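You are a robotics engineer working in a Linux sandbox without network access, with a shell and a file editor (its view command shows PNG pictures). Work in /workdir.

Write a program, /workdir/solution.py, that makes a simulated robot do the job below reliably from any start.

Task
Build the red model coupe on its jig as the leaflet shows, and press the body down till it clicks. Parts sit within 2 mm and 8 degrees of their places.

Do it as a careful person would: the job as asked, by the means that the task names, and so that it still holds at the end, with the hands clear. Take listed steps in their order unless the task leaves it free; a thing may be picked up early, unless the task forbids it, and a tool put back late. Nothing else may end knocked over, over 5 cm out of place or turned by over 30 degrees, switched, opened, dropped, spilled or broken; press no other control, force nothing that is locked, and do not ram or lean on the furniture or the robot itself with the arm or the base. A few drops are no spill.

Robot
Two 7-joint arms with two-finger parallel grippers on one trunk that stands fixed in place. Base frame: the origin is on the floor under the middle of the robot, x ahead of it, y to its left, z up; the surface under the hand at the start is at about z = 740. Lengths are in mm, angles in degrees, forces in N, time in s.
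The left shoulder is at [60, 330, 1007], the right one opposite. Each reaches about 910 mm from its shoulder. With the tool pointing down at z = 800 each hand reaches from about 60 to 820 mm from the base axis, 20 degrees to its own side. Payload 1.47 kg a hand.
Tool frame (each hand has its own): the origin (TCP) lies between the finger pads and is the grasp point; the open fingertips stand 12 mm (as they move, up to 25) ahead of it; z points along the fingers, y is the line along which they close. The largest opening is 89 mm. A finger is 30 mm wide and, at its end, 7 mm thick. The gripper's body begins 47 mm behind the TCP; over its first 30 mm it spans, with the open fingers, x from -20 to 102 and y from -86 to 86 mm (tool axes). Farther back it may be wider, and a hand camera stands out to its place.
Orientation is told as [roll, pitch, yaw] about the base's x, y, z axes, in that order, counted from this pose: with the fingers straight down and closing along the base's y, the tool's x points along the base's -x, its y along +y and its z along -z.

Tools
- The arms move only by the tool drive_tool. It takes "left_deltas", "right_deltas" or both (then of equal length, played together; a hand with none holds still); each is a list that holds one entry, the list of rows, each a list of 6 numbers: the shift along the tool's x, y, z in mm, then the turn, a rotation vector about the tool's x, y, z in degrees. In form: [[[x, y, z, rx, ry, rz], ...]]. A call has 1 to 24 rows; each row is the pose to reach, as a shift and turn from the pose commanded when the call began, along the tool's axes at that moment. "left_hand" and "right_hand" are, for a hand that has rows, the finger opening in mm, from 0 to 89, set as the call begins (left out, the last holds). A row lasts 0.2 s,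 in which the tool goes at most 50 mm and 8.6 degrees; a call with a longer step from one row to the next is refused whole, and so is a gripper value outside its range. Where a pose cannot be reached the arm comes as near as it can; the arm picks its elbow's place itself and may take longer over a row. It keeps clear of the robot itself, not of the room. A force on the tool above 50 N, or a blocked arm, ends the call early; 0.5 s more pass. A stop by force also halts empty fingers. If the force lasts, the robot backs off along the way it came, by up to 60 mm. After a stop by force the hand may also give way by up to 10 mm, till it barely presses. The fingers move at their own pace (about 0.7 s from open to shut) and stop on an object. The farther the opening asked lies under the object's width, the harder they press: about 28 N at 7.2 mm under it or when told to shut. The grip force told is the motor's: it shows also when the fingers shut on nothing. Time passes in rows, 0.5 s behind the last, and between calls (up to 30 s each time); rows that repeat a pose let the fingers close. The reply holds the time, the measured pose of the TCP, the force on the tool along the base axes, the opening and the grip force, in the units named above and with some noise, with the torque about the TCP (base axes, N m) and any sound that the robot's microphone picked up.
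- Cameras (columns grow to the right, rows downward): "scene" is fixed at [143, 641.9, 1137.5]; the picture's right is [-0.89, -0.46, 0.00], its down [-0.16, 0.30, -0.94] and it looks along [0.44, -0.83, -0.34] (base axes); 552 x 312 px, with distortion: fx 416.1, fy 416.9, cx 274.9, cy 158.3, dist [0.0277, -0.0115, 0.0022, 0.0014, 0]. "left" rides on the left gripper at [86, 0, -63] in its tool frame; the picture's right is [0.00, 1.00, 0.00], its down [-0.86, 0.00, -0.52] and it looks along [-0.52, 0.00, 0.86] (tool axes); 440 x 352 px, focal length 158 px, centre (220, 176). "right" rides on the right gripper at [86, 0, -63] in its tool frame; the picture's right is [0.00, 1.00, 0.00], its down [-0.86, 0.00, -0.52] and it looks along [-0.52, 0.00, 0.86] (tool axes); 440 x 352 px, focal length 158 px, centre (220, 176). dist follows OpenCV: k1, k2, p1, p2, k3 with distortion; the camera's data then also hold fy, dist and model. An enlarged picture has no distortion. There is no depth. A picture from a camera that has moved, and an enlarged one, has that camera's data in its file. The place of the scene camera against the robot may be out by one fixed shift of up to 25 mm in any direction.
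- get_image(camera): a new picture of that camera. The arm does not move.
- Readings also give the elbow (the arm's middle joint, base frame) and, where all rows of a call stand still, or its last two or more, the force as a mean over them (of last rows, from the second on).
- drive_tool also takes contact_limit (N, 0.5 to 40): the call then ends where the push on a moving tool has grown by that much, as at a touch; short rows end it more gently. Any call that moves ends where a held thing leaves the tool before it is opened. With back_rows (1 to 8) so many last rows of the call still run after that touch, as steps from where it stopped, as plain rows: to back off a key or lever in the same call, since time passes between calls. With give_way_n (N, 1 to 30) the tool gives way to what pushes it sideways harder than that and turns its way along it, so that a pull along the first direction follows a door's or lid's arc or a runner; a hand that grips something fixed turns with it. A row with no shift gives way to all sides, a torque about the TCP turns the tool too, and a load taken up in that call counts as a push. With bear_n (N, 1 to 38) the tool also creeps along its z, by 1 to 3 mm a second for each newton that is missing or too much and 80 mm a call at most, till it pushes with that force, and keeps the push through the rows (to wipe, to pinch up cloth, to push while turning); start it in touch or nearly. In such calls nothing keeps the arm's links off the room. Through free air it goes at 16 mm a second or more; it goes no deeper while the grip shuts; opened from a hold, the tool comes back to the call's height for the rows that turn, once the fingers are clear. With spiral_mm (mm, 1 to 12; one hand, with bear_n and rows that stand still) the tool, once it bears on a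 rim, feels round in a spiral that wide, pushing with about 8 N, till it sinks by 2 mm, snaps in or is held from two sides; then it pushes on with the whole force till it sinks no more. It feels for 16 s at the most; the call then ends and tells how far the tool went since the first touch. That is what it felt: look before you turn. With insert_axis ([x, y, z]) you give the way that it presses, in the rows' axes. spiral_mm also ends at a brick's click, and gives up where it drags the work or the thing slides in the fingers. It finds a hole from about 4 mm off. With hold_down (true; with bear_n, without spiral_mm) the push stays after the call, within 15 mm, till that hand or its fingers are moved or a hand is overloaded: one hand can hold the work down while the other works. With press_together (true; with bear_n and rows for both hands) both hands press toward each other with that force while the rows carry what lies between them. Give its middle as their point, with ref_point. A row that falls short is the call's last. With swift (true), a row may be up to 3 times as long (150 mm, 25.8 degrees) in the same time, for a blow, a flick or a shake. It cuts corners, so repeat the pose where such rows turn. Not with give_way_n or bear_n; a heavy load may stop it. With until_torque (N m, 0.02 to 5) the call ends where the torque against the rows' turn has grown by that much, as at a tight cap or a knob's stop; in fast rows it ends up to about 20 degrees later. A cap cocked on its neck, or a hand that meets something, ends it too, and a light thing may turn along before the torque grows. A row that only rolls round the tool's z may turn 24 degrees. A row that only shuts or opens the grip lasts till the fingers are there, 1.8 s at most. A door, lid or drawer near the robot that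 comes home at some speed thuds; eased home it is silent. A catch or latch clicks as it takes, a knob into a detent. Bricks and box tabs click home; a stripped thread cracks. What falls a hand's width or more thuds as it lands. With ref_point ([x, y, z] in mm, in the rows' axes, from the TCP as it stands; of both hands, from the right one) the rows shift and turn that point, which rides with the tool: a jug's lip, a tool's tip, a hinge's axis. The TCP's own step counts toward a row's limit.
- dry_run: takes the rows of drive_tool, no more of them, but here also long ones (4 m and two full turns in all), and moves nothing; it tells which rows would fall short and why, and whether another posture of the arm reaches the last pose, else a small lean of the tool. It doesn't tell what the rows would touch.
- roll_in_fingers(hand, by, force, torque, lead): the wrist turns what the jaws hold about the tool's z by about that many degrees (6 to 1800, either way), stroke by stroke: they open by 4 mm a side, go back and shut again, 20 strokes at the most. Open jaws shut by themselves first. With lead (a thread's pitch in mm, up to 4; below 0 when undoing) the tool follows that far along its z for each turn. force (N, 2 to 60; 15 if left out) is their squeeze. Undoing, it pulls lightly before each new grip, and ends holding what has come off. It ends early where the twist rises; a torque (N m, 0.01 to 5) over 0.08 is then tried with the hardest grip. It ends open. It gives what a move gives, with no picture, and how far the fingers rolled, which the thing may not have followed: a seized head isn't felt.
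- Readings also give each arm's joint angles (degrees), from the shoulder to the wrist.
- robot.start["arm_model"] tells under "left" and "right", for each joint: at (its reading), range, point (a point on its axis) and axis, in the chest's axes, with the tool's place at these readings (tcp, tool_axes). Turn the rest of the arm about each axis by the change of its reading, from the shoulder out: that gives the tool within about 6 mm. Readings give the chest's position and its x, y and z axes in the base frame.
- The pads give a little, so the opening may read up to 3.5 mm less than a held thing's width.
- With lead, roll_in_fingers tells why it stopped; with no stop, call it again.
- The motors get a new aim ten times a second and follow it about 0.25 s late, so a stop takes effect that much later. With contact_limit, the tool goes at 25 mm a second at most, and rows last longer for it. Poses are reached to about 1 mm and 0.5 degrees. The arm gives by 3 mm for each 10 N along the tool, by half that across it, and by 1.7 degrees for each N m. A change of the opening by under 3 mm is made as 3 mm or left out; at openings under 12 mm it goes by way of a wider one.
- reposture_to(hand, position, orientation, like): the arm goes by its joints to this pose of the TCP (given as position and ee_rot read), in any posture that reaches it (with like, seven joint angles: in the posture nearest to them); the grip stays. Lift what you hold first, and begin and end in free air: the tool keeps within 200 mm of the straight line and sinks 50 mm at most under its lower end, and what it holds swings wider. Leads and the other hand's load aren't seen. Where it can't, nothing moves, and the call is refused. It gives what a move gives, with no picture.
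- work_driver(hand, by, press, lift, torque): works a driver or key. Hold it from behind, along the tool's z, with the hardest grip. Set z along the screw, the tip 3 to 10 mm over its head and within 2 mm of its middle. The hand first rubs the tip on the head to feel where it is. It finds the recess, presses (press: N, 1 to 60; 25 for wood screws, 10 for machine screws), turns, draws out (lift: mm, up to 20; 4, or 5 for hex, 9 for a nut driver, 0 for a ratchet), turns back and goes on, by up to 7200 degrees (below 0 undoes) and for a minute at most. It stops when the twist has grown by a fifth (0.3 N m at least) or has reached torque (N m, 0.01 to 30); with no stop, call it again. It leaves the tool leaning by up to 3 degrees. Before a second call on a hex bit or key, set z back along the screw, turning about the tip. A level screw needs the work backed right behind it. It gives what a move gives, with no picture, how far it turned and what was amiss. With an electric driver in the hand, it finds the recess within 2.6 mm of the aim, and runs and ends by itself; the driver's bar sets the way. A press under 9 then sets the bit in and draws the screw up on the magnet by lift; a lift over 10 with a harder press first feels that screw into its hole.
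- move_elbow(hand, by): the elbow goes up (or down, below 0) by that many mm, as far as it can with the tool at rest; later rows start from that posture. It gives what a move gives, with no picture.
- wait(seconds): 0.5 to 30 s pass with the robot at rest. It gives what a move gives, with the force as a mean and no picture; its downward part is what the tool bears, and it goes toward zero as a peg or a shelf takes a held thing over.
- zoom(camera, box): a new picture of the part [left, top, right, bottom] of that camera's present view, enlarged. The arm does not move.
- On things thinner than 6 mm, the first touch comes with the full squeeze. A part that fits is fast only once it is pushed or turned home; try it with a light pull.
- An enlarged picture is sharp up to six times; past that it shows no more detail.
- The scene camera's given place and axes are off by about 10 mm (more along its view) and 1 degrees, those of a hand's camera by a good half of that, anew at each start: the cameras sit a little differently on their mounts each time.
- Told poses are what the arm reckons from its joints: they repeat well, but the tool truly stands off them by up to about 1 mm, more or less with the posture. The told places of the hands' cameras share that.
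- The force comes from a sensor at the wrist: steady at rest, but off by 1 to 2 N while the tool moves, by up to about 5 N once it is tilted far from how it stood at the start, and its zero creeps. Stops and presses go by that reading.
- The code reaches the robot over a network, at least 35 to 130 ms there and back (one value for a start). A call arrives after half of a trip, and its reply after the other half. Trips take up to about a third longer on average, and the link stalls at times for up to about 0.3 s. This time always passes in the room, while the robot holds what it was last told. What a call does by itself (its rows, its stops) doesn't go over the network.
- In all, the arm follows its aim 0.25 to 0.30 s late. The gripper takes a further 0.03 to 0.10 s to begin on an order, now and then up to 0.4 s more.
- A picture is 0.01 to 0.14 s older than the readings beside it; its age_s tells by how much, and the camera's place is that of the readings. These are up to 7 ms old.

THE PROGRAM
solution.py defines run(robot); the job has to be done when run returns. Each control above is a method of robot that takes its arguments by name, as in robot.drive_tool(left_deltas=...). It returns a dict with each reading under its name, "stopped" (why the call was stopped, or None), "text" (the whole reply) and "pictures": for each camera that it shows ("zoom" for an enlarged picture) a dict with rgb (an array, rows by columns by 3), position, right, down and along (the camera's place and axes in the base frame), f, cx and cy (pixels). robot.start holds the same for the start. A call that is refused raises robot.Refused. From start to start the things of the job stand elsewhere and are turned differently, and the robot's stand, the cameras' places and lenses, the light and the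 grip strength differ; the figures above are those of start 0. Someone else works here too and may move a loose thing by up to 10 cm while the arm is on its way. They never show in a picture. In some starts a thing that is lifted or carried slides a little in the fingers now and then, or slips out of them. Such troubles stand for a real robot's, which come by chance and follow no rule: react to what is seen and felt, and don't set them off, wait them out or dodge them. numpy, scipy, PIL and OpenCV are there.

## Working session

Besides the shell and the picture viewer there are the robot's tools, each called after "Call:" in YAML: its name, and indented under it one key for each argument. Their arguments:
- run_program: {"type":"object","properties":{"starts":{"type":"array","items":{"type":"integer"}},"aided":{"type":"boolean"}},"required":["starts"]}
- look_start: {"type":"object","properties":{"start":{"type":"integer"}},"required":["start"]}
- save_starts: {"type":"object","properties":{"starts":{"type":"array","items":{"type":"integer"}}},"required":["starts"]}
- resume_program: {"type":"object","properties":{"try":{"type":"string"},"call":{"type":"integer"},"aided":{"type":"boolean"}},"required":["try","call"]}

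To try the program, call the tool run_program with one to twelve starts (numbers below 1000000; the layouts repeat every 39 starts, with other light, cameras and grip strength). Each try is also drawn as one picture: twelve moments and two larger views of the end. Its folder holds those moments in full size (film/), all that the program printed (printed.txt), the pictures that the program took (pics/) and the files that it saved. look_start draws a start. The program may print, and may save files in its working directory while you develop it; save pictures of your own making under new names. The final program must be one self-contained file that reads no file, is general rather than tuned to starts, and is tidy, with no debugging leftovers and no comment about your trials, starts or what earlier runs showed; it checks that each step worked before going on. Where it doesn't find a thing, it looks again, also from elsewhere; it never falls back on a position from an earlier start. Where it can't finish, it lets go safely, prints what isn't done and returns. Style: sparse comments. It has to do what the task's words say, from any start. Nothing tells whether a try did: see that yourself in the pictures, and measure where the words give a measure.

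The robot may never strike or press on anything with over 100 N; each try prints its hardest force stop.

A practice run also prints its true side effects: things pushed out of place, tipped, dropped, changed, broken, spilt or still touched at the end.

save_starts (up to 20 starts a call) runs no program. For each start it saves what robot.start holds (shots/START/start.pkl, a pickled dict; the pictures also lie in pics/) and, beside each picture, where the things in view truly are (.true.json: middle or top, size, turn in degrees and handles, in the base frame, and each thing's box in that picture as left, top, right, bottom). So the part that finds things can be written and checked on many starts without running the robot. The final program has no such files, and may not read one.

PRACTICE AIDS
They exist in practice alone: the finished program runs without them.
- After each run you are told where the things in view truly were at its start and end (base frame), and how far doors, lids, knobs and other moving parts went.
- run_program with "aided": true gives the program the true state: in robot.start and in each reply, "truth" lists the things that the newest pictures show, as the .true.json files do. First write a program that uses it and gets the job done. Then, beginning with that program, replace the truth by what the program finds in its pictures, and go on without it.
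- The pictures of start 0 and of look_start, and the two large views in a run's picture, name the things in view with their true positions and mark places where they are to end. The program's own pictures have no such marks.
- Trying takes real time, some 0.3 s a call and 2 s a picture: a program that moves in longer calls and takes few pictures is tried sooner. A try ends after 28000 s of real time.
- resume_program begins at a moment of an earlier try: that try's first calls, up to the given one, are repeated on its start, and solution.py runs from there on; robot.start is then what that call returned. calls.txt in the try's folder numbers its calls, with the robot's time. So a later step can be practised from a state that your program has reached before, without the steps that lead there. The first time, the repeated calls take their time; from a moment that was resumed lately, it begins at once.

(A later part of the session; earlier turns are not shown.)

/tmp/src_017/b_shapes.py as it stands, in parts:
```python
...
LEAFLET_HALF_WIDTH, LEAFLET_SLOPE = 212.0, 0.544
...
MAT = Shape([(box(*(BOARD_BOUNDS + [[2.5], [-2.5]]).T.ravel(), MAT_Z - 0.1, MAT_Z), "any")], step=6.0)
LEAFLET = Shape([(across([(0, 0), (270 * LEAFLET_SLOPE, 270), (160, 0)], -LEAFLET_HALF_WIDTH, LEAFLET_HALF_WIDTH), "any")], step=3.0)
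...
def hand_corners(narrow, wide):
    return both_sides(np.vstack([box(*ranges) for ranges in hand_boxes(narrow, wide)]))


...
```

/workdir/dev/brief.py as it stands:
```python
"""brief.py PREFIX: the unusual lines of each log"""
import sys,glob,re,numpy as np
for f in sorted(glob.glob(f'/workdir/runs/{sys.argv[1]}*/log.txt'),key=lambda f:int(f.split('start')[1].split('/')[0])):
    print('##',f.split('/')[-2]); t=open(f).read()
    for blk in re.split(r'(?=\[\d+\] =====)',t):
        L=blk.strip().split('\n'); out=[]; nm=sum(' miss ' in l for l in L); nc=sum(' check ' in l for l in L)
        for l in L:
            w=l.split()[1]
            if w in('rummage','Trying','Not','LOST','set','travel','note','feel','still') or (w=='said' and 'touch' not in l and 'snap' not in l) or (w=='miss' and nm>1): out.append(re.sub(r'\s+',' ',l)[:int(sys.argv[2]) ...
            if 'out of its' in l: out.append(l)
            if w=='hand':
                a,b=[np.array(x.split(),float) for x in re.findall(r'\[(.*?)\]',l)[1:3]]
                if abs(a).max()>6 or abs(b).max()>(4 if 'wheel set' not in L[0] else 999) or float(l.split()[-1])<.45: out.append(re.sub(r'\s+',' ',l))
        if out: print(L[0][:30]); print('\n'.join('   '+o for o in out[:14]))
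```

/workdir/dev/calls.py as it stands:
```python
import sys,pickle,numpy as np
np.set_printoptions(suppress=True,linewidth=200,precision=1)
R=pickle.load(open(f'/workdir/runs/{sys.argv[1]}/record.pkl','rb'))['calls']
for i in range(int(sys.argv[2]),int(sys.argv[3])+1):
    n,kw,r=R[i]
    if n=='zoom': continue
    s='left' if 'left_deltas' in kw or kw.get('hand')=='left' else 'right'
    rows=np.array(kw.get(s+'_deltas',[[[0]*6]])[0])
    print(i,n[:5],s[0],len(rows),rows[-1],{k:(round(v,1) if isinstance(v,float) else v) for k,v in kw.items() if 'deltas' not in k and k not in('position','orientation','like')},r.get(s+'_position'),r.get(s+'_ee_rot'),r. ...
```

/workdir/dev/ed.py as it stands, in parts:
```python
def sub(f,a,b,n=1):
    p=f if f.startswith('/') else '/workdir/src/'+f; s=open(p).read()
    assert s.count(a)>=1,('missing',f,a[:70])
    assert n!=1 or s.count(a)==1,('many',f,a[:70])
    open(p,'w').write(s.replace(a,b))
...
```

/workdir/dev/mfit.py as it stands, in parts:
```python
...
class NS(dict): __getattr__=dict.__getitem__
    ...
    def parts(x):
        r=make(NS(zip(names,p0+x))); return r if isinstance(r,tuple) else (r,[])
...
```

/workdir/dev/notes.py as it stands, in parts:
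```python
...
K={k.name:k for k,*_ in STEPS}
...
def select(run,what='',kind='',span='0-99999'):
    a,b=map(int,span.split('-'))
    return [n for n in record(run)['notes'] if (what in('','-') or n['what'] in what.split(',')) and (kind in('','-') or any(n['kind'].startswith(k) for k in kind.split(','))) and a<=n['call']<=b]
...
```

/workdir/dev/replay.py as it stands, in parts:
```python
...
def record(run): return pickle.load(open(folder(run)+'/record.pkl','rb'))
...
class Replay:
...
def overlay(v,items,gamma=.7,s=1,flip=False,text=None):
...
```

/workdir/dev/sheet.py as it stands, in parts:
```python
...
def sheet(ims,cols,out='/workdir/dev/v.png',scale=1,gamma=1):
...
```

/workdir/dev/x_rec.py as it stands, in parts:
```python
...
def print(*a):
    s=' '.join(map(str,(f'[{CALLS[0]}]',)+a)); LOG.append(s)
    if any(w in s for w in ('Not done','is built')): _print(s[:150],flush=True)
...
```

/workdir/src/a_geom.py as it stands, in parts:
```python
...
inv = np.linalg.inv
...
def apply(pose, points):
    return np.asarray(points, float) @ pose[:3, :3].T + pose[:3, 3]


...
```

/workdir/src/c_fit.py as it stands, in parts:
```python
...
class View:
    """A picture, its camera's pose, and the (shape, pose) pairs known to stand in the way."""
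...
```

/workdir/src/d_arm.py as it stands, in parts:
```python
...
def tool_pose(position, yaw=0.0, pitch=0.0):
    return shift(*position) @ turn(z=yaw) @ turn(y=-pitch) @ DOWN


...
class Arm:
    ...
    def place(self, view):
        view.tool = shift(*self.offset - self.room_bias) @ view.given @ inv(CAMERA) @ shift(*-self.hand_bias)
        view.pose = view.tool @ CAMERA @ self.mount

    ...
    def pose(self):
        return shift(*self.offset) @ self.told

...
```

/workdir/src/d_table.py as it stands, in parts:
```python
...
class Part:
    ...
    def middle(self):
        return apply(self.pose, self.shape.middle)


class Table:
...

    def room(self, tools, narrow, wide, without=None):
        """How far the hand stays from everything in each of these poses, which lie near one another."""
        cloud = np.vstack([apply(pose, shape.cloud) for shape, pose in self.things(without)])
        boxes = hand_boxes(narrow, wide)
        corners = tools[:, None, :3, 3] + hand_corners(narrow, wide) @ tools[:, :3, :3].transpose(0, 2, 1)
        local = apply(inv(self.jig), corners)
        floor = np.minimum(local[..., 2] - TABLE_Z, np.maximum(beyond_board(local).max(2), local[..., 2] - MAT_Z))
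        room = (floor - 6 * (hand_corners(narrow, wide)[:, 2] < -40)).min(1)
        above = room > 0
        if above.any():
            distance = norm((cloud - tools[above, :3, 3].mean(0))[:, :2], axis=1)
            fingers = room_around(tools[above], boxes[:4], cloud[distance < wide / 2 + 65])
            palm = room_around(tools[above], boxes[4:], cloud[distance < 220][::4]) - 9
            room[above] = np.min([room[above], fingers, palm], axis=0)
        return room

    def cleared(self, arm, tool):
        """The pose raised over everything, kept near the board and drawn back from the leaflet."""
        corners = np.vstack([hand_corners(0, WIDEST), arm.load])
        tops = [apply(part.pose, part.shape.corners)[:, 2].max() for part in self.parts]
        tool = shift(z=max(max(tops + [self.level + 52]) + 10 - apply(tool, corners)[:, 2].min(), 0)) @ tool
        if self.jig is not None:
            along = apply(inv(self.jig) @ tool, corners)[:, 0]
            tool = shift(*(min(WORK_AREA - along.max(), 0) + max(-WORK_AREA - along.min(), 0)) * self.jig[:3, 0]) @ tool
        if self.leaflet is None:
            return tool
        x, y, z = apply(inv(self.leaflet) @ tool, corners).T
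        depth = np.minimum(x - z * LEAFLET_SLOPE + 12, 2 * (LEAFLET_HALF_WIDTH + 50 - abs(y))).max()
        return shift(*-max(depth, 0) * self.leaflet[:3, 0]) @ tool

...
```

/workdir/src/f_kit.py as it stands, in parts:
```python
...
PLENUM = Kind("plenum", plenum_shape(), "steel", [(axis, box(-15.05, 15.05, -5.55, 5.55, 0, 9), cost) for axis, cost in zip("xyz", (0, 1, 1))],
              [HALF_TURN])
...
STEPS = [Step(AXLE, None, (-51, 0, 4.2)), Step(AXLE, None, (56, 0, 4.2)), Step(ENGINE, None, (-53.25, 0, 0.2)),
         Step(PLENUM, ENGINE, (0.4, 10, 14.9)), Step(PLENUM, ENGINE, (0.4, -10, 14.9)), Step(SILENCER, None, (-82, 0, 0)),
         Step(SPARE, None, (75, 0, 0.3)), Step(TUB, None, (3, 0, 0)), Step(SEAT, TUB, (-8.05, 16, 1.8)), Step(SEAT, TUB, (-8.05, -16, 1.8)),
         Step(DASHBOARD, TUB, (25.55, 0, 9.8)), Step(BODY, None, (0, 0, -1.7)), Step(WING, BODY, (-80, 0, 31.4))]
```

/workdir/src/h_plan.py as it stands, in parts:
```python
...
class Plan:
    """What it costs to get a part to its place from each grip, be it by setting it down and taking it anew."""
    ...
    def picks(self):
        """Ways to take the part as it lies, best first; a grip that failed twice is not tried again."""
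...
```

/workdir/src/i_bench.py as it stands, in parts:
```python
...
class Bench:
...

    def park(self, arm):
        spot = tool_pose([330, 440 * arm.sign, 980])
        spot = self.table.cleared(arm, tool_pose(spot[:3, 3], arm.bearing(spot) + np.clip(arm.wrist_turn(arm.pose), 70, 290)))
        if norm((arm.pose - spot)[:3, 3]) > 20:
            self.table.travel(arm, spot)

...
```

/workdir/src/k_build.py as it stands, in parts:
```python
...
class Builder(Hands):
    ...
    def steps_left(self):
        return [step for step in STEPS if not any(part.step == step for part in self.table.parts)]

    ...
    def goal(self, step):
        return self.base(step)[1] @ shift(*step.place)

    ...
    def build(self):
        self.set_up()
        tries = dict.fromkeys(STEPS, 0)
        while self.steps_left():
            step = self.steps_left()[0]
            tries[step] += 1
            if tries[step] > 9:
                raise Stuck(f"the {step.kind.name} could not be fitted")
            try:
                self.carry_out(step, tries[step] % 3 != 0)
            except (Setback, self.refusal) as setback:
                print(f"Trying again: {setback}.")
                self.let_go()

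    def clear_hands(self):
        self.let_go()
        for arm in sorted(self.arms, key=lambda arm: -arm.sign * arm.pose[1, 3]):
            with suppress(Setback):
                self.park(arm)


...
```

```bash
cd /workdir/dev && python3 calls.py 029_start173 197 199 | cut -c1-170; python3 calls.py 029_start173 214 216 | cut -c1-170; cat > t34.py <<'E'
from notes import *
from k_build import *
run='029_start173'; R=record(run); n=R['notes'][0]; r=Replay(run); o=[]
for c in (197,198,199,214,215,216): print(R['calls'][c][2]['left_ft_torque'])
for side in 'left','right':
    a=Arm(r,side); a.mount,a.offset,_=n['arms'][side=='left']; v=View(r.start['pictures'][side]); a.place(v)
    o.append(overlay(v,[(LEAFLET,n['leaflet'])],1,1.6))
v=View(r.start['pictures']['scene']); 
v.pose=v.pose@inv(inv(v.pose)@v.pose)
o.append(overlay(v,[(LEAFLET,n['leaflet']),(MAT,n['jig'])],1,1.6))
sheet(o,2)
E
python3 t34.py
```

```text
197 drive l 7 [ 0.2  0.1 12.1 -0.  -0.  -0. ] {'contact_limit': 4.0} [815.1, 52.7, 787.5] [-0.2, 31.2, 169.4] [-0.3, 0.4, 0.4] 36.0 0.1 None 
198 drive l 14 [ 0.  0. 16.  0. -0. -0.] {'contact_limit': 4.0} [821.8, 50.9, 778.1] [-0.3, 31.2, 169.4] [-0.8, 0.0, 0.3] 36.0 0.1 stopped in row 11 (left hand): the forc
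199 drive l 6 [ -0.    0.  -23.6   0.   -0.   -0. ] {} [808.7, 53.2, 797.5] [-0.2, 31.2, 169.4] [-0.5, 0.3, 0.1] 36.0 0.0 None 
214 drive l 6 [-0.3  0.  11.9 -0.  -0.   0.1] {'contact_limit': 4.0} [815.4, 51.4, 786.6] [-1.0, 30.8, 169.8] [-0.5, 0.8, 0.2] 35.5 0.0 None 
215 drive l 14 [ 0.  0. 16.  0.  0.  0.] {'contact_limit': 4.0} [822.6, 50.4, 776.3] [-1.1, 30.8, 169.8] [-1.2, 0.3, 0.9] 35.5 0.1 stopped in row 12 (left hand): the forc
216 drive l 6 [ -0.   0. -25.   0.   0.   0.] {} [810.0, 52.2, 797.6] [-1.0, 30.8, 169.8] [-0.4, 0.7, 0.0] 35.5 0.0 None 
[-0.02, 0.01, 0.0]
[0.02, -0.07, 0.02]
[0.0, -0.05, 0.01]
[-0.07, -0.06, -0.02]
[-0.01, -0.1, 0.01]
[-0.07, -0.05, -0.03]
```

View /workdir/dev/v.png

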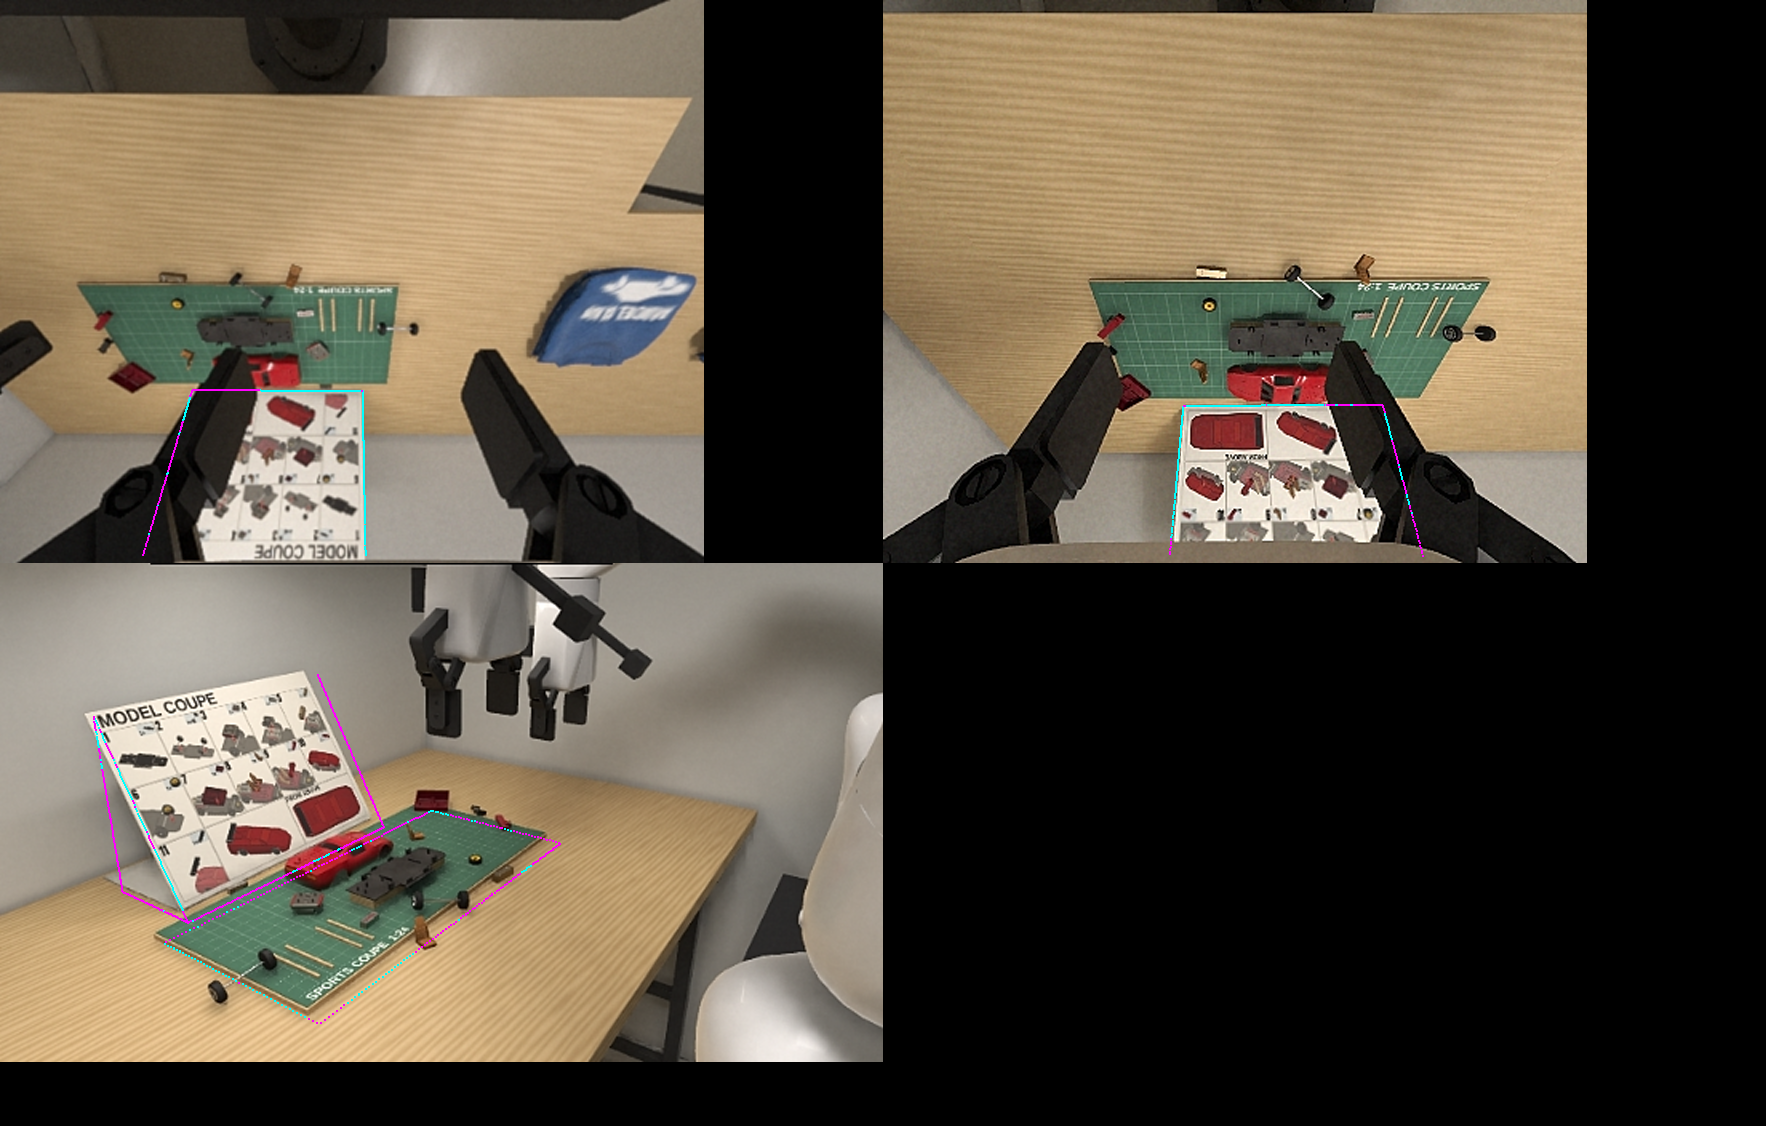

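```bash
cd /workdir && cat > dev/e.py <<'E'
from ed import *
sub('d_table.py','''        room = (floor - 6 * (hand_corners(narrow, wide)[:, 2] < -40)).min(1)
''','''        leaflet = -0.85 * self.depth_in_leaflet(corners, 0) - 2
        room = (np.minimum(floor, leaflet) - 6 * (hand_corners(narrow, wide)[:, 2] < -40)).min(1)
''')
sub('d_table.py','''        x, y, z = apply(inv(self.leaflet) @ tool, corners).T
        depth = np.minimum(x - z * LEAFLET_SLOPE + 12, 2 * (LEAFLET_HALF_WIDTH + 50 - abs(y))).max()
''','''        depth = self.depth_in_leaflet(apply(tool, corners), 44).max() + 12
''')
sub('d_table.py','''    def room(self''','''    def depth_in_leaflet(self, points, wider):
        x, y, z = np.moveaxis(apply(inv(self.leaflet), points), -1, 0)
        return np.minimum(x - z * LEAFLET_SLOPE, 2 * (LEAFLET_HALF_WIDTH + wider - abs(y)))

    def room(self''')
sub('i_bench.py','''    def park(self, arm):
        spot = tool_pose([330, 440 * arm.sign, 980])
''','''    def park(self, arm, x=330, y=440, z=980):
        spot = tool_pose([x, y * arm.sign, z])
''')
sub('k_build.py','''                self.park(arm)
''','''                self.park(arm, 400, 300, 1130)
''')
sub('k_build.py','if tries[step] > 9:','if tries[step] > 14:')
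E
cd dev && python3 e.py && cat > t35.py <<'E'
from notes import *
from k_build import *
for run,call in (('029_start134',203),('029_start173',194),('029_start41',207),('029_start43',225),('020_start7',228)):
    n=min(select(run,'examine','plenum'),key=lambda n:abs(n['call']-call)); b=Builder(Replay(run)); t=b.table; t.jig,t.leaflet=n['jig'],n['leaflet']
    for k,p,s in n['others']:
        t.parts.append(Part(K[k],p)); t.parts[-1].step=None if s is None else STEPS[s]
    part=Part(PLENUM,n['pose']); t.parts.append(part); print(run,part.middle.round())
    next(Plan(t,b.arms,part,b.goal(b.steps_left()[0])).picks())
E
python3 t35.py; cd .. && python3 dev/build.py dev/x_rec.py && python3 -c "import solution"
```

```text
029_start134 [824.  51. 745.]
  pick left cost 17.5 w30 lean 46 spare 2.4000000000000004 True
029_start173 [824.  51. 745.]
  pick left cost 16.9 w30 lean 32 spare 2.4000000000000004 True
029_start41 [ 826. -175.  745.]
  pick right cost 14.7 w30 lean 30 spare 0.0 True
029_start43 [769. -50. 746.]
  pick right cost 15.0 w30 lean 28 spare 0.0 True
020_start7 [ 829. -131.  746.]
  pick right cost 14.8 w30 lean 29 spare 0.0 True
```

Call:
run_program:
  starts: [20,21,22,23,24,25]

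```text
start 20: the program ran to its end; ended at 1519 s after 794 calls; force stops 0; side effects: none; picture: runs/030_start20/film.png
truly, at the start (base frame, mm): wheel set middle [541.0, 154.0, 763.0], turned -87.0 degrees; wheel set middle [771.0, 257.0, 759.0], turned 156.0 degrees; engine block middle [643.0, 136.0, 760.0], turned -113.0 degrees; intake plenum middle [713.0, 283.0, 744.0], turned -56.0 degrees; intake plenum middle [723.0, 91.0, 754.0], turned -54.0 degrees; rear silencer middle [600.0, 259.0, 752.0], turned 119.0 degrees; spare wheel middle [709.0, -366.0, 744.0], turned -140.0 degrees; cockpit tub middle [488.0, -101.0, 760.0], turned -104.0 degrees; tan bucket seat middle [789.0, -319.0, 749.0], turned 25.0 degrees; tan bucket seat middle [512.0, 55.0, 766.0], turned 87.0 degrees; cockpit dashboard middle [551.0, -264.0, 757.0], turned 8.0 degrees; rear wing middle [531.0, -377.0, 746.0], turned -100.0 degrees; coupe body middle [692.0, -45.0, 770.0], turned -90.0 degrees; black floor pan middle [580.0, -45.0, 769.0], turned -90.0 degrees; folded blue t-shirt middle [554.0, 652.0, 771.0], turned -89.0 degrees; coupe project board middle [620.0, -45.0, 753.0], turned -90.0 degrees
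truly, at the end (base frame, mm): wheel set middle [579.0, 8.0, 772.0], turned -89.0 degrees; wheel set middle [580.0, -99.0, 772.0], turned 90.0 degrees; engine block middle [580.0, 9.0, 778.0], turned -90.0 degrees; intake plenum middle [590.0, 9.0, 787.0], turned -90.0 degrees; intake plenum middle [570.0, 9.0, 787.0], turned -90.0 degrees; rear silencer middle [579.0, 38.0, 774.0], turned -90.0 degrees; cockpit tub middle [580.0, -46.0, 778.0], turned -90.0 degrees; tan bucket seat middle [563.0, -35.0, 786.0], turned -90.0 degrees; cockpit dashboard middle [579.0, -68.0, 785.0], turned -90.0 degrees; rear wing middle [579.0, 37.0, 804.0], turned -90.0 degrees; coupe body middle [580.0, -45.0, 786.0], turned -90.0 degrees
[792] The coupe is built and its body has clicked home.

start 21: the program ran to its end; ended at 1480 s after 822 calls; force stops 0; side effects: none; picture: runs/030_start21/film.png
truly, at the start (base frame, mm): wheel set middle [519.0, 130.0, 753.0], turned -62.0 degrees; wheel set middle [553.0, -10.0, 763.0], turned 92.0 degrees; engine block middle [668.0, 78.0, 760.0], turned -10.0 degrees; intake plenum middle [575.0, -89.0, 754.0], turned -64.0 degrees; intake plenum middle [678.0, -24.0, 754.0], turned 169.0 degrees; rear silencer middle [458.0, -119.0, 746.0], turned 123.0 degrees; spare wheel middle [635.0, -68.0, 754.0], turned 117.0 degrees; cockpit tub middle [747.0, -507.0, 757.0], turned -67.0 degrees; tan bucket seat middle [506.0, -384.0, 766.0], turned 9.0 degrees; tan bucket seat middle [627.0, -12.0, 766.0], turned -92.0 degrees; cockpit dashboard middle [532.0, -430.0, 757.0], turned -90.0 degrees; rear wing middle [607.0, -341.0, 756.0], turned -59.0 degrees; coupe body middle [692.0, -195.0, 770.0], turned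 -90.0 degrees; black floor pan middle [580.0, -195.0, 769.0], turned -90.0 degrees; folded blue t-shirt middle [555.0, 502.0, 771.0], turned -89.0 degrees; coupe project board middle [620.0, -195.0, 753.0], turned -90.0 degrees
truly, at the end (base frame, mm): wheel set middle [579.0, -250.0, 772.0], turned -90.0 degrees; wheel set middle [579.0, -143.0, 772.0], turned 90.0 degrees; engine block middle [579.0, -141.0, 778.0], turned -90.0 degrees; intake plenum middle [589.0, -141.0, 787.0], turned -90.0 degrees; intake plenum middle [570.0, -141.0, 787.0], turned 90.0 degrees; rear silencer middle [580.0, -112.0, 774.0], turned -89.0 degrees; spare wheel middle [579.0, -269.0, 772.0], turned -46.0 degrees; cockpit tub middle [579.0, -198.0, 778.0], turned -90.0 degrees; tan bucket seat middle [563.0, -187.0, 786.0], turned -90.0 degrees; cockpit dashboard middle [579.0, -219.0, 785.0], turned -90.0 degrees; rear wing middle [578.0, -114.0, 804.0], turned -89.0 degrees; coupe body middle [580.0, -196.0, 786.0], turned -89.0 degrees; black floor pan middle [580.0, -196.0, 769.0], turned -90.0 degrees; folded blue t-shirt middle [555.0, 502.0, 771.0], turned -89.0 degrees
[820] The coupe is built and its body has clicked home.

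start 22: the program ran to its end; ended at 1621 s after 860 calls; force stops 0; side effects: none; picture: runs/030_start22/film.png
truly, at the start (base frame, mm): wheel set middle [551.0, 301.0, 759.0], turned 53.0 degrees; wheel set middle [464.0, -42.0, 753.0], turned 6.0 degrees; engine block middle [543.0, 189.0, 760.0], turned 99.0 degrees; intake plenum middle [679.0, 127.0, 754.0], turned 128.0 degrees; intake plenum middle [792.0, 217.0, 754.0], turned 39.0 degrees; rear silencer middle [648.0, 322.0, 746.0], turned -28.0 degrees; spare wheel middle [512.0, -300.0, 744.0], turned -53.0 degrees; cockpit tub middle [784.0, -279.0, 760.0], turned -71.0 degrees; tan bucket seat middle [669.0, -168.0, 766.0], turned 157.0 degrees; tan bucket seat middle [541.0, 114.0, 766.0], turned -102.0 degrees; cockpit dashboard middle [568.0, -224.0, 757.0], turned -31.0 degrees; rear wing middle [609.0, -326.0, 746.0], turned -37.0 degrees; coupe body middle [742.0, 5.0, 770.0], turned -90.0 degrees; black floor pan middle [630.0, 5.0, 769.0], turned -90.0 degrees
truly, at the end (base frame, mm): wheel set middle [629.0, 57.0, 772.0], turned 90.0 degrees; wheel set middle [629.0, -49.0, 772.0], turned 117.0 degrees; engine block middle [629.0, 60.0, 778.0], turned -90.0 degrees; intake plenum middle [619.0, 60.0, 787.0], turned -89.0 degrees; intake plenum middle [639.0, 59.0, 787.0], turned 90.0 degrees; rear silencer middle [629.0, 88.0, 774.0], turned -90.0 degrees; spare wheel middle [629.0, -68.0, 772.0], turned -21.0 degrees; cockpit tub middle [629.0, 4.0, 778.0], turned -90.0 degrees; tan bucket seat middle [613.0, 15.0, 786.0], turned -90.0 degrees; tan bucket seat middle [645.0, 15.0, 786.0], turned -90.0 degrees; cockpit dashboard middle [629.0, -18.0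, 785.0], turned -90.0 degrees; rear wing middle [629.0, 87.0, 804.0], turned -90.0 degrees; coupe body middle [630.0, 5.0, 786.0], turned -90.0 degrees
[858] The coupe is built and its body has clicked home.

start 23: the program ran to its end; ended at 1292 s after 673 calls; force stops 0; side effects: none; picture: runs/030_start23/film.png
truly, at the start (base frame, mm): wheel set middle [598.0, 189.0, 763.0], turned -90.0 degrees; wheel set middle [828.0, 274.0, 753.0], turned -122.0 degrees; engine block middle [527.0, 221.0, 757.0], turned 1.0 degrees; intake plenum middle [650.0, 277.0, 744.0], turned -13.0 degrees; intake plenum middle [746.0, -206.0, 754.0], turned 105.0 degrees; rear silencer middle [547.0, -136.0, 756.0], turned 39.0 degrees; spare wheel middle [570.0, 32.0, 754.0], turned -64.0 degrees; cockpit tub middle [659.0, -272.0, 760.0], turned -2.0 degrees; tan bucket seat middle [765.0, -380.0, 756.0], turned 179.0 degrees; tan bucket seat middle [660.0, -370.0, 756.0], turned 37.0 degrees; cockpit dashboard middle [593.0, -361.0, 747.0], turned -51.0 degrees; rear wing middle [508.0, -264.0, 748.0], turned -24.0 degrees; coupe body middle [742.0, -45.0, 770.0], turned -90.0 degrees; black floor pan middle [630.0, -45.0, 769.0], turned -90.0 degrees
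truly, at the end (base frame, mm): wheel set middle [630.0, 7.0, 772.0], turned -90.0 degrees; wheel set middle [630.0, -100.0, 772.0], turned -90.0 degrees; engine block middle [629.0, 9.0, 778.0], turned -90.0 degrees; intake plenum middle [639.0, 9.0, 787.0], turned -90.0 degrees; intake plenum middle [619.0, 9.0, 787.0], turned 90.0 degrees; rear silencer middle [630.0, 38.0, 774.0], turned -90.0 degrees; spare wheel middle [630.0, -120.0, 772.0], turned -82.0 degrees; cockpit tub middle [630.0, -47.0, 778.0], turned -90.0 degrees; tan bucket seat middle [614.0, -35.0, 786.0], turned -90.0 degrees; tan bucket seat middle [646.0, -36.0, 786.0], turned -92.0 degrees; cockpit dashboard middle [630.0, -69.0, 785.0], turned -91.0 degrees; rear wing middle [630.0, 36.0, 804.0], turned -90.0 degrees; coupe body middle [630.0, -46.0, 786.0], turned -90.0 degrees
[671] The coupe is built and its body has clicked home.

start 24: the program ran to its end; ended at 1444 s after 784 calls; force stops 0; side effects: none; picture: runs/030_start24/film.png
truly, at the start (base frame, mm): wheel set middle [487.0, 182.0, 763.0], turned 2.0 degrees; wheel set middle [373.0, 8.0, 753.0], turned -134.0 degrees; engine block middle [641.0, 273.0, 751.0], turned -123.0 degrees; intake plenum middle [513.0, -14.0, 754.0], turned -149.0 degrees; intake plenum middle [718.0, 115.0, 754.0], turned -90.0 degrees; rear silencer middle [636.0, 152.0, 756.0], turned -59.0 degrees; spare wheel middle [506.0, -224.0, 754.0], turned 118.0 degrees; cockpit tub middle [763.0, -351.0, 758.0], turned -74.0 degrees; tan bucket seat middle [467.0, -144.0, 761.0], turned 177.0 degrees; tan bucket seat middle [623.0, -369.0, 756.0], turned 115.0 degrees; cockpit dashboard middle [538.0, -336.0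, 757.0], turned -69.0 degrees; rear wing middle [644.0, -210.0, 756.0], turned 55.0 degrees; coupe body middle [711.0, -41.0, 770.0], turned 83.0 degrees; black floor pan middle [580.0, -45.0, 769.0], turned -90.0 degrees; coupe project board middle [620.0, -45.0, 753.0], turned -90.0 degrees
truly, at the end (base frame, mm): wheel set middle [580.0, 7.0, 772.0], turned -90.0 degrees; wheel set middle [580.0, -100.0, 772.0], turned -90.0 degrees; engine block middle [579.0, 9.0, 778.0], turned -90.0 degrees; intake plenum middle [569.0, 8.0, 787.0], turned -90.0 degrees; intake plenum middle [589.0, 8.0, 787.0], turned -90.0 degrees; rear silencer middle [579.0, 38.0, 774.0], turned -90.0 degrees; spare wheel middle [580.0, -119.0, 772.0], turned -64.0 degrees; cockpit tub middle [579.0, -47.0, 778.0], turned -90.0 degrees; tan bucket seat middle [595.0, -36.0, 786.0], turned -90.0 degrees; tan bucket seat middle [563.0, -36.0, 786.0], turned -90.0 degrees; cockpit dashboard middle [579.0, -70.0, 785.0], turned -90.0 degrees; rear wing middle [579.0, 36.0, 804.0], turned -90.0 degrees; coupe body middle [580.0, -46.0, 786.0], turned -90.0 degrees
[782] The coupe is built and its body has clicked home.

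start 25: the program ran to its end; ended at 1581 s after 818 calls; force stops 0; side effects: none; picture: runs/030_start25/film.png
truly, at the start (base frame, mm): wheel set middle [584.0, 289.0, 753.0], turned 142.0 degrees; wheel set middle [690.0, 236.0, 763.0], turned 133.0 degrees; engine block middle [772.0, 253.0, 760.0], turned 56.0 degrees; intake plenum middle [747.0, 335.0, 744.0], turned 18.0 degrees; intake plenum middle [855.0, 175.0, 754.0], turned 129.0 degrees; rear silencer middle [587.0, 186.0, 756.0], turned 168.0 degrees; spare wheel middle [602.0, -177.0, 754.0], turned 1.0 degrees; cockpit tub middle [758.0, -230.0, 760.0], turned -17.0 degrees; tan bucket seat middle [704.0, -163.0, 766.0], turned 5.0 degrees; tan bucket seat middle [567.0, -320.0, 752.0], turned 61.0 degrees; cockpit dashboard middle [650.0, -235.0, 757.0], turned 0.0 degrees; rear wing middle [747.0, -327.0, 746.0], turned 110.0 degrees; coupe body middle [792.0, 5.0, 770.0], turned -90.0 degrees
truly, at the end (base frame, mm): wheel set middle [681.0, -50.0, 772.0], turned 90.0 degrees; wheel set middle [681.0, 57.0, 772.0], turned 90.0 degrees; engine block middle [679.0, 60.0, 778.0], turned -90.0 degrees; intake plenum middle [689.0, 59.0, 787.0], turned -90.0 degrees; rear silencer middle [679.0, 88.0, 774.0], turned -91.0 degrees; cockpit tub middle [680.0, 3.0, 778.0], turned -90.0 degrees; tan bucket seat middle [664.0, 14.0, 786.0], turned -88.0 degrees; tan bucket seat middle [696.0, 15.0, 786.0], turned -89.0 degrees; cockpit dashboard middle [680.0, -19.0, 785.0], turned -90.0 degrees; rear wing middle [677.0, 86.0, 804.0], turned -89.0 degrees; coupe body middle [680.0, 5.0, 786.0], turned -88.0 degrees
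[816] The coupe is built and its body has clicked home.
```

```bash
cd /workdir && python3 dev/brief.py $(ls runs | tail -1 | cut -c1-3) 130 | grep -v rummage
```

```text
## 030_start20
[188] ===== plenum
   [201] Trying again: the plenum has moved.
[448] ===== seat
   [462] set down 22.2 [400. 2. 739.] 29.0
   [464] hand [-0. -0.5 0.4] [ 0.2 -1.2 -0.8] 0.41
[468] ===== seat
   [485] set down 16.5 [400. 2. 739.] 36.0
[491] ===== seat
   [509] set down 7.1 [400. 2. 739.] 40.0
## 030_start21
[261] ===== silencer
   [279] set down 4.9 [401. 1. 740.] 15.0
[285] ===== silencer
   [298] Trying again: the silencer has moved.
[443] ===== tub
   [465] feel sank 2.4 [-0.2 -0.5] [-0.5 -0.1 1.2]
[476] ===== seat
   [500] hand [ 0.8 -0. -1.3] [-0.1 6.8 -0.2] 0.62
   [500] miss 0.0 [ 1.2 -0. 1.3 0. -6.8 0.2] [ 0.8 -0.8 0. ]
   [526] miss 0.2 [-0.3 -0.8 2.6 -0.2 1. 0.5] [0.1 0.4 3.7]
   [543] feel sank 1.8 [1.2 1.2] [1. 1. 1.]
   [545] miss 0.2 [ 0.3 1. 1. -0.2 -0.2 -0. ] [ 0.9 -0.6 2.6]
[554] ===== seat
   [583] feel sank 2.1 [ 0.8 -0. ] [0.8 0.1 0.7]
   [586] hand [ 1.4 -0.2 -2. ] [ 0.3 6.1 -0.4] 0.63
   [586] miss 0.0 [ 1.7 1.1 1.7 0.4 -6.1 0.5] [-0.2 -0.4 0.2]
   [610] miss 0.2 [ 0. -0.9 3.1 -0.3 1.1 -0.2] [-0.7 -0.1 4.4]
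   [618] feel sank 3.3 [-0.2 -0.5] [-0.6 -0.6 2.3]
   [621] feel sank 2.0 [ 0.8 -0. ] [0.2 0.5 1.1]
   [624] miss 0.2 [ 1.2 -1.1 1. -0.4 2. -0.3] [1.3 0. 3. ]
## 030_start22
[338] ===== silencer
   [440] set down 4.7 [435. 7. 739.] 0.0
[479] ===== spare wheel
   [506] feel sank 2.6 [ 0.8 -0. ] [0.5 0.1 1.5]
[517] ===== tub
   [535] set down 4.7 [420. 7. 739.] 15.0
## 030_start23
[289] ===== spare wheel
   [302] Trying again: the spare wheel has moved.
[302] ===== spare wheel
[440] ===== seat
   [463] feel sank 2.0 [-0.2 -0.5] [0.4 0.2 0.4]
## 030_start24
[406] ===== seat
   [439] hand [ 0.4 -0.1 -1. ] [-0.3 8.2 -0.9] 0.56
   [439] miss 0.0 [ 0.5 -0.1 1.4 -0.5 -8.4 0.7] [0.2 0.4 0.2]
   [464] miss 0.4 [ 0.4 -1.4 2.7 -0.6 2.8 -0.5] [-0.5 1.3 3.6]
   [472] miss 0.1 [ 1.3 -0.3 0.8 0. -1.1 -0.1] [0.6 0.8 2.4]
[651] ===== wing
   [661] Trying again: the wing has moved.
## 030_start25
[195] ===== plenum
   [212] set down 6.0 [455. 6. 738.] 45.0
[399] ===== seat
   [414] set down 7.9 [455. 6. 738.] 40.0
[459] ===== seat
   [487] feel sank 2.0 [ 0.8 -0. ] [-0. -0.1 0.9]
[610] ===== body
   [635] hand [ 0. 0.1 -0.6] [0.5 0.5 0.3] 0.25
   [647] feel sank 21.6 [ 1.6 -0. ] [ 1.4 -0.7 20.7]
   [664] feel sank 19.4 [ 1.1 -2. ] [ 0.9 -3.1 18.1]
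   [683] hand [ 0. -0.2 -0.9] [0.1 0.3 0.6] 0.3
   [683] miss 2.8 [ 3.3 1.3 7.9 -0.2 0.4 -0.1] [-0.5 2.6 4.1]
   [687] hand [ 0. -0. -0.2] [0.4 0.1 0.1] 0.33
   [693] feel sank 8.0 [-0.2 -0.5] [ 0.4 -0.3 7.2]
   [711] hand [0. 0.1 0.1] [ 0.8 -0.4 0.3] 0.33
   [711] miss 2.7 [ 2.2 0.4 7. -1. -0.3 0.3] [0.2 0.8 4.1]
   [714] hand [-1.5 -1.5 3.6] [ 0.2 0.7 -1.2] 0.35
   [720] feel sank 4.5 [-0.2 -0.5] [-0. -1.2 3.3]
   [738] hand [0. 0.2 0.3] [ 0.5 -0.2 -0.1] 0.38
   [738] miss 2.7 [ 1.4 0.3 2.4 -0.3 -0.1 0.2] [0.1 0.6 3.3]
```

```bash
cd /workdir && dev/lg 030_start25 610 820 150; for r in runs/02[49]* runs/030*; do echo $(basename $r) $(sed -n '/===== body/,$p' $r/log.txt | grep -E "miss|check body|check wing" | sed -E 's/^\[[0-9]+\] //; s/ +/ /g; s/base.*//; s/\] \[.*/]/; s/check //' | tr '\n' '|'); done | cut -c1-260
```

```text
[610] check dashb [-0.4 0.4 0.4 -0.1 0.7 0.3] 0.62 base [-0.2 -0.9 0.1]
[610] ===== body
[612] straight right [25. 50. 0. 66. 26. 71. 85.] [ 33. 46. -13. 66. 10. 68. 81.] [-0.3 -0.2 -0.2 -0.1 0.1 -0. ] None
[615] straight left [-22. -46. 0. 143. -19. 80. 110.] [-17. -40. -4. 144. -3. 76. 113.] [-0.2 0.1 0.1 -0. 0.1 0.1] None
[621] straight left [ 37. 43. 0. 74. -30. 56. 7.] [ 25. 40. 18. 75. -16. 52. 16.] [-0.3 0.1 -0.1 -0.1 -0.1 -0. ] None
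[624] examine body [398 396 393 -24 -76] 0.57 [792.9 4.3 768.9] 1
[624] pick right cost 8.0 w80 lean 32 spare 4.800000000000001 True
[628] pre [-1.1 -0.3 0. ] 0.6
[631] grip 78.0 79.6 [-0.7 -0.2 0.7] [-1.1 -0.2 3.4]
[634] sight [0. 0. 0.] 0 0.0
[635] hand [ 0. 0.1 -0.6] [0.5 0.5 0.3] 0.25
[639] said ['stopped in row 19 (right hand): touch'] [ 0.4 -0.4 1.4]
[647] feel sank 21.6 [ 1.6 -0. ] [ 1.4 -0.7 20.7]
[648] said ['stopped in row 6 (right hand): touch'] [ 1.3 -2.1 1.6]
[664] feel sank 19.4 [ 1.1 -2. ] [ 0.9 -3.1 18.1]
[665] said ['stopped in row 15 (right hand): touch'] [2. 2.1 1.2]
[683] hand [ 0. -0.2 -0.9] [0.1 0.3 0.6] 0.3
[683] miss 2.8 [ 3.3 1.3 7.9 -0.2 0.4 -0.1] [-0.5 2.6 4.1]
[686] sight [0. 0. 0.] 0 0.0
[687] hand [ 0. -0. -0.2] [0.4 0.1 0.1] 0.33
[692] said ['stopped in row 9 (right hand): touch'] [0.6 0. 0.4]
[693] feel sank 8.0 [-0.2 -0.5] [ 0.4 -0.3 7.2]
[694] said ['stopped in row 4 (right hand): touch'] [0.7 0. 1.3]
[711] hand [0. 0.1 0.1] [ 0.8 -0.4 0.3] 0.33
[711] miss 2.7 [ 2.2 0.4 7. -1. -0.3 0.3] [0.2 0.8 4.1]
[713] sight [0. 0. 0.] 0 0.0
[714] hand [-1.5 -1.5 3.6] [ 0.2 0.7 -1.2] 0.35
[719] said ['stopped in row 13 (right hand): touch'] [0.4 0. 0.3]
[720] feel sank 4.5 [-0.2 -0.5] [-0. -1.2 3.3]
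[721] said ['stopped in row 5 (right hand): touch'] [ 0.4 -0.4 0.3]
[738] hand [0. 0.2 0.3] [ 0.5 -0.2 -0.1] 0.38
[738] miss 2.7 [ 1.4 0.3 2.4 -0.3 -0.1 0.2] [0.1 0.6 3.3]
[749] check body [ 1. -0.2 1.5 0.2 -0.2 1.9] 0.59 base [ 0.4 0. -0.2]
[751] straight right [20. 41. 0. 78. 30. 74. 30.] [ 32. 33. -16. 79. 9. 69. 25.] [ 0.4 0.5 0. -0.2 0.1 0. ] None
[769] said ['heard: snap'] [ 0.1 -0.4 22.3]
[769] press right [-0.3 -0.1 22.5] snap [-0.2 -0. -0.3]
[778] check body [ 1.2 -0.5 0.3 0. -0.3 1.7] 0.6 base [-0.1 0. -0.1]
[778] ===== wing
[786] examine wing [293 292 117 112 19] 0.75 [ 747.1 -328.5 745.2] 1
[786] pick right cost 3.9 w68 lean 31 spare 0.0 True
[788] pre [ 0.3 -0.2 -0. ] 0.81
[791] grip 68.2 68.16 [-0.3 0.9 -0.1] [ 0.8 -0.6 -0.3]
[794] straight right [ 7. 45. 0. 85. -4. 51. 77.] [ 24. 40. -20. 84. -22. 53. 91.] [-1. -0.5 -0.6 -0. -0.3 0. ] None
[798] sight [-0.3 0. 0.5] 158 0.59
[799] hand [0. 0.2 0.1] [-0.4 0.8 -0.6] 0.7
[805] hand [-0. -0. -0.1] [-0.1 -0.3 -0.4] 0.66
[805] miss 2.8 [-0.1 -0.3 0.3 0.5 -0.3 0.2] [0.7 0.4 0.7]
[810] straight right [ 28. 52. 0. 73. -6. 50. -63.] [ 14. 47. 20. 73. 16. 52. -74.] [-0.2 0.5 0.3 0.2 0.2 -0. ] None
[816] check wing [ 0.2 -0.4 0.1 -0. -0.1 -0.3] 0.69 base [ 0.3 -0.1 -0.2]
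[816] The coupe is built and its body has clicked home.
[818] cpu 141
024_start10 miss 0.0 [-0.1 0.2 1.5 -0.1 -0.2 0.1]|body [-0.1 0.1 1.3 -0. -0.3 0.4] 0.6 |body [-0. -0.5 0.5 -0.1 -0.3 0.3] 0.61 |miss 0.0 [ 0.1 0.3 -0.1 -0.1 1.2 0.2]|wing [ 0.4 0.3 -0. -0. -0. 0. ] 0.71 |
024_start14 miss 0.0 [-0.1 0. 1.1 -0. 0. -0. ]|body [-0.2 -0.5 1.3 -0.3 -0.2 0.2] 0.6 |body [ 0. -0.3 0.2 -0.3 -0.2 0.1] 0.61 |miss 0.0 [ 0.2 0. 0.2 -0. -0.2 -0.1]|wing [ 0.2 -0.2 0.1 0.1 -0.9 0.1] 0.75 |
024_start18 miss 0.7 [-0.1 0.1 1.3 0.3 -0.1 0.1]|body [ 0.6 0.1 0.8 0.6 -0.2 -0.2] 0.58 |body [ 0. -1.1 -0.7 0.1 -0.7 0. ] 0.56 |miss 0.0 [ 0.1 0.6 1.2 -0.2 -0.5 -0.2]|wing [ 0.4 0.2 -0.1 0.2 0.4 0.3] 0.7 |
024_start50 miss 2.7 [-0.5 -0.1 1.9 -0.1 -0.1 0. ]|body [-0.8 -0.1 1.6 0. 0. -0.2] 0.56 |body [ 0.3 -0.2 0.5 0. -0.2 -0.2] 0.57 |miss 0.0 [ 0.2 1.4 0.9 -0.1 0.3 -0.3]|wing [-0.4 0.7 0.3 0.1 0.4 -1.5] 0.69 |
024_start52 miss 0.0 [ 0.1 0.5 1.3 -0. -0.2 -0.2]|body [ 0.3 0.4 1.3 0.2 -0.1 -0.6] 0.59 |body [ 0.6 0. 0.4 0.2 -0.3 -0.7] 0.56 |miss 0.0 [ 0. 0.1 -0.5 -0.4 -0.2 -0.2]|wing [-0.3 -0.1 0.3 -0.1 0.1 0.1] 0.73 |
024_start9 miss 0.0 [-0.1 -0.2 1.5 0.1 -0.3 0.3]|body [-0. 0.3 1.3 0. -0.4 0.5] 0.59 |body [ 0.5 -0.2 -0. -0.2 -0.4 0.4] 0.57 |miss 0.0 [ 0.1 -0.5 0.1 0.1 -0.4 0.2]|wing [ 0.4 -0.4 -0.1 0.2 -0.1 0.5] 0.74 |
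029_start134 miss 0.7 [-0.1 -0.1 1.2 -0.5 0.1 -0.1]|body [0. 0.1 0.7 0.2 0. 0.2] 0.56 |body [ 0.4 -0. -0.3 -0.1 -0.1 0.1] 0.55 |miss 0.0 [ 0.1 0.3 -0.2 -0. -0.3 0.1]|wing [-0.3 0.3 -0.1 0.2 0.3 -0.2] 0.65 |
029_start173 miss 0.7 [-0.1 0. 1.4 -0.2 -0. 0. ]|body [ 0.3 0.3 0.8 0.1 -0.2 0.2] 0.59 |body [-0.1 0. -0.4 -0. -0.2 0. ] 0.61 |miss 0.0 [ 0.3 -0.1 0.2 -0.1 -0.5 -0.3]|wing [ 0.5 -0. -0.2 -0. -0.4 -0.2] 0.75 |
029_start41 miss 0.0 [-0.2 -0. 1. -0.3 0.1 -0.5]|body [-0.2 0.3 1.2 0.1 -0.1 -0.4] 0.6 |body [ 0.5 -0.6 -0.2 -0.1 -0.3 -0.5] 0.58 |miss 0.0 [ 0.4 0.2 0.2 -0.2 -0.2 -0.2]|wing [ 0.2 0.2 0.1 0.1 -0.2 -0.4] 0.71 |
029_start42 miss 0.0 [ 0.1 -0.2 1.2 0.1 0. 0.1]|body [ 0.4 -0.1 1.2 0. -0.1 -0. ] 0.61 |body [ 0.4 -0.5 -0.1 -0.1 -0.3 -0.1] 0.59 |miss 0.0 [-0.2 0.3 -0.1 0. -0.3 -0.1]|wing [-0.2 -0.1 0.2 0.1 0.2 -0.2] 0.75 |
029_start43 miss 0.0 [ 0.3 0.1 1.4 0.1 -0.1 -0.2]|body [-0.1 0.4 1. 0.3 -0.1 -0.1] 0.52 |body [ 0.8 0.2 -0.1 0.1 -0.1 -0.1] 0.52 |miss 0.0 [-0.1 0.1 -0. 0. 0.6 -0. ]|wing [-0.4 0.2 0.4 0.1 0.5 0.2] 0.61 |
029_start92 miss 0.0 [-0.2 0.2 1.4 0.2 -0.2 0.1]|body [-0.2 -0.2 0.9 0. -0.3 0.5] 0.58 |body [ 0.9 -0.1 0.2 -0.1 -0.3 0.3] 0.6 |miss 0.0 [ 0. -0.3 0.1 0.1 -0.3 0.2]|wing [-0. -0.3 -0.3 0.1 0.1 0.5] 0.7 |
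030_start20 miss 0.0 [-0.1 -0.2 1.3 -0.1 0. 0. ]|body [-0.1 -0.1 1.1 -0. -0.1 -0.1] 0.63 |body [ 0. 0. 0. -0.1 -0.2 -0.2] 0.62 |miss 0.0 [ 0.1 -0.3 -0.2 -0.3 -0.4 -0.3]|wing [-0.3 -0.2 0.3 0.1 -0.1 -0.1] 0.75 |
030_start21 miss 0.0 [-0.2 0.2 1.3 -0.1 -0.1 0.1]|body [-0.4 0.3 1.1 0.2 -0.3 0.4] 0.54 |body [-0.3 0. 0.3 0. -0.4 0.2] 0.55 |miss 0.0 [-0.2 0.1 0.1 0.3 -0.6 -0.1]|wing [ 0.1 -0.4 0.2 -0. 0.4 0.1] 0.67 |
030_start22 miss 2.7 [ 0.1 -0.1 1. -0.3 -0.2 0.1]|body [-0.3 -0.2 0.6 -0.1 -0.2 0.1] 0.58 |body [ 0.2 -0.4 -0.4 -0. -0.1 0.1] 0.58 |miss 0.7 [ 0.6 -0.6 0.5 -0.1 0.4 0.2]|wing [-0.2 -0.5 0.2 0.1 -0.1 -0.3] 0.73 |
030_start23 miss 0.7 [ 0.2 -0.1 1.2 -0.1 -0.1 -0. ]|body [ 0.3 0. 1.2 0.2 -0.2 0.1] 0.6 |body [ 0.5 -1.3 -0. -0.1 -0.2 -0. ] 0.6 |miss 0.1 [-0.2 0.1 0. 0. 0.4 0.3]|wing [-0.2 0.1 0.2 0.2 0.3 0.1] 0.73 |
030_start24 miss 0.8 [-0.1 0.1 1. 0.1 0.2 -0.1]|body [-0.5 0.3 1.1 0.2 -0.3 -0.2] 0.51 |body [-0.2 -0.1 0. -0.1 -0.5 -0.3] 0.51 |miss 0.0 [-0.4 -0.4 0.9 -0.6 -0.6 -0.5]|wing [ 0.4 -0.5 0.2 0.1 -0.1 0.3] 0.65 |
030_start25 miss 2.8 [ 3.3 1.3 7.9 -0.2 0.4 -0.1]|miss 2.7 [ 2.2 0.4 7. -1. -0.3 0.3]|miss 2.7 [ 1.4 0.3 2.4 -0.3 -0.1 0.2]|body [ 1. -0.2 1.5 0.2 -0.2 1.9] 0.59 |body [ 1.2 -0.5 0.3 0. -0.3 1.7] 0.6 |miss 2.8 [-0.1 -0.3 0.3 0.5 -0.3 0.2]|wing [ 0.2 -0.4 0.1 -
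```

```bash
cd /workdir/dev && S=1.3 C=3 python3 notes.py 030_start25 hand,pre body 600-715
```

```text
6
```

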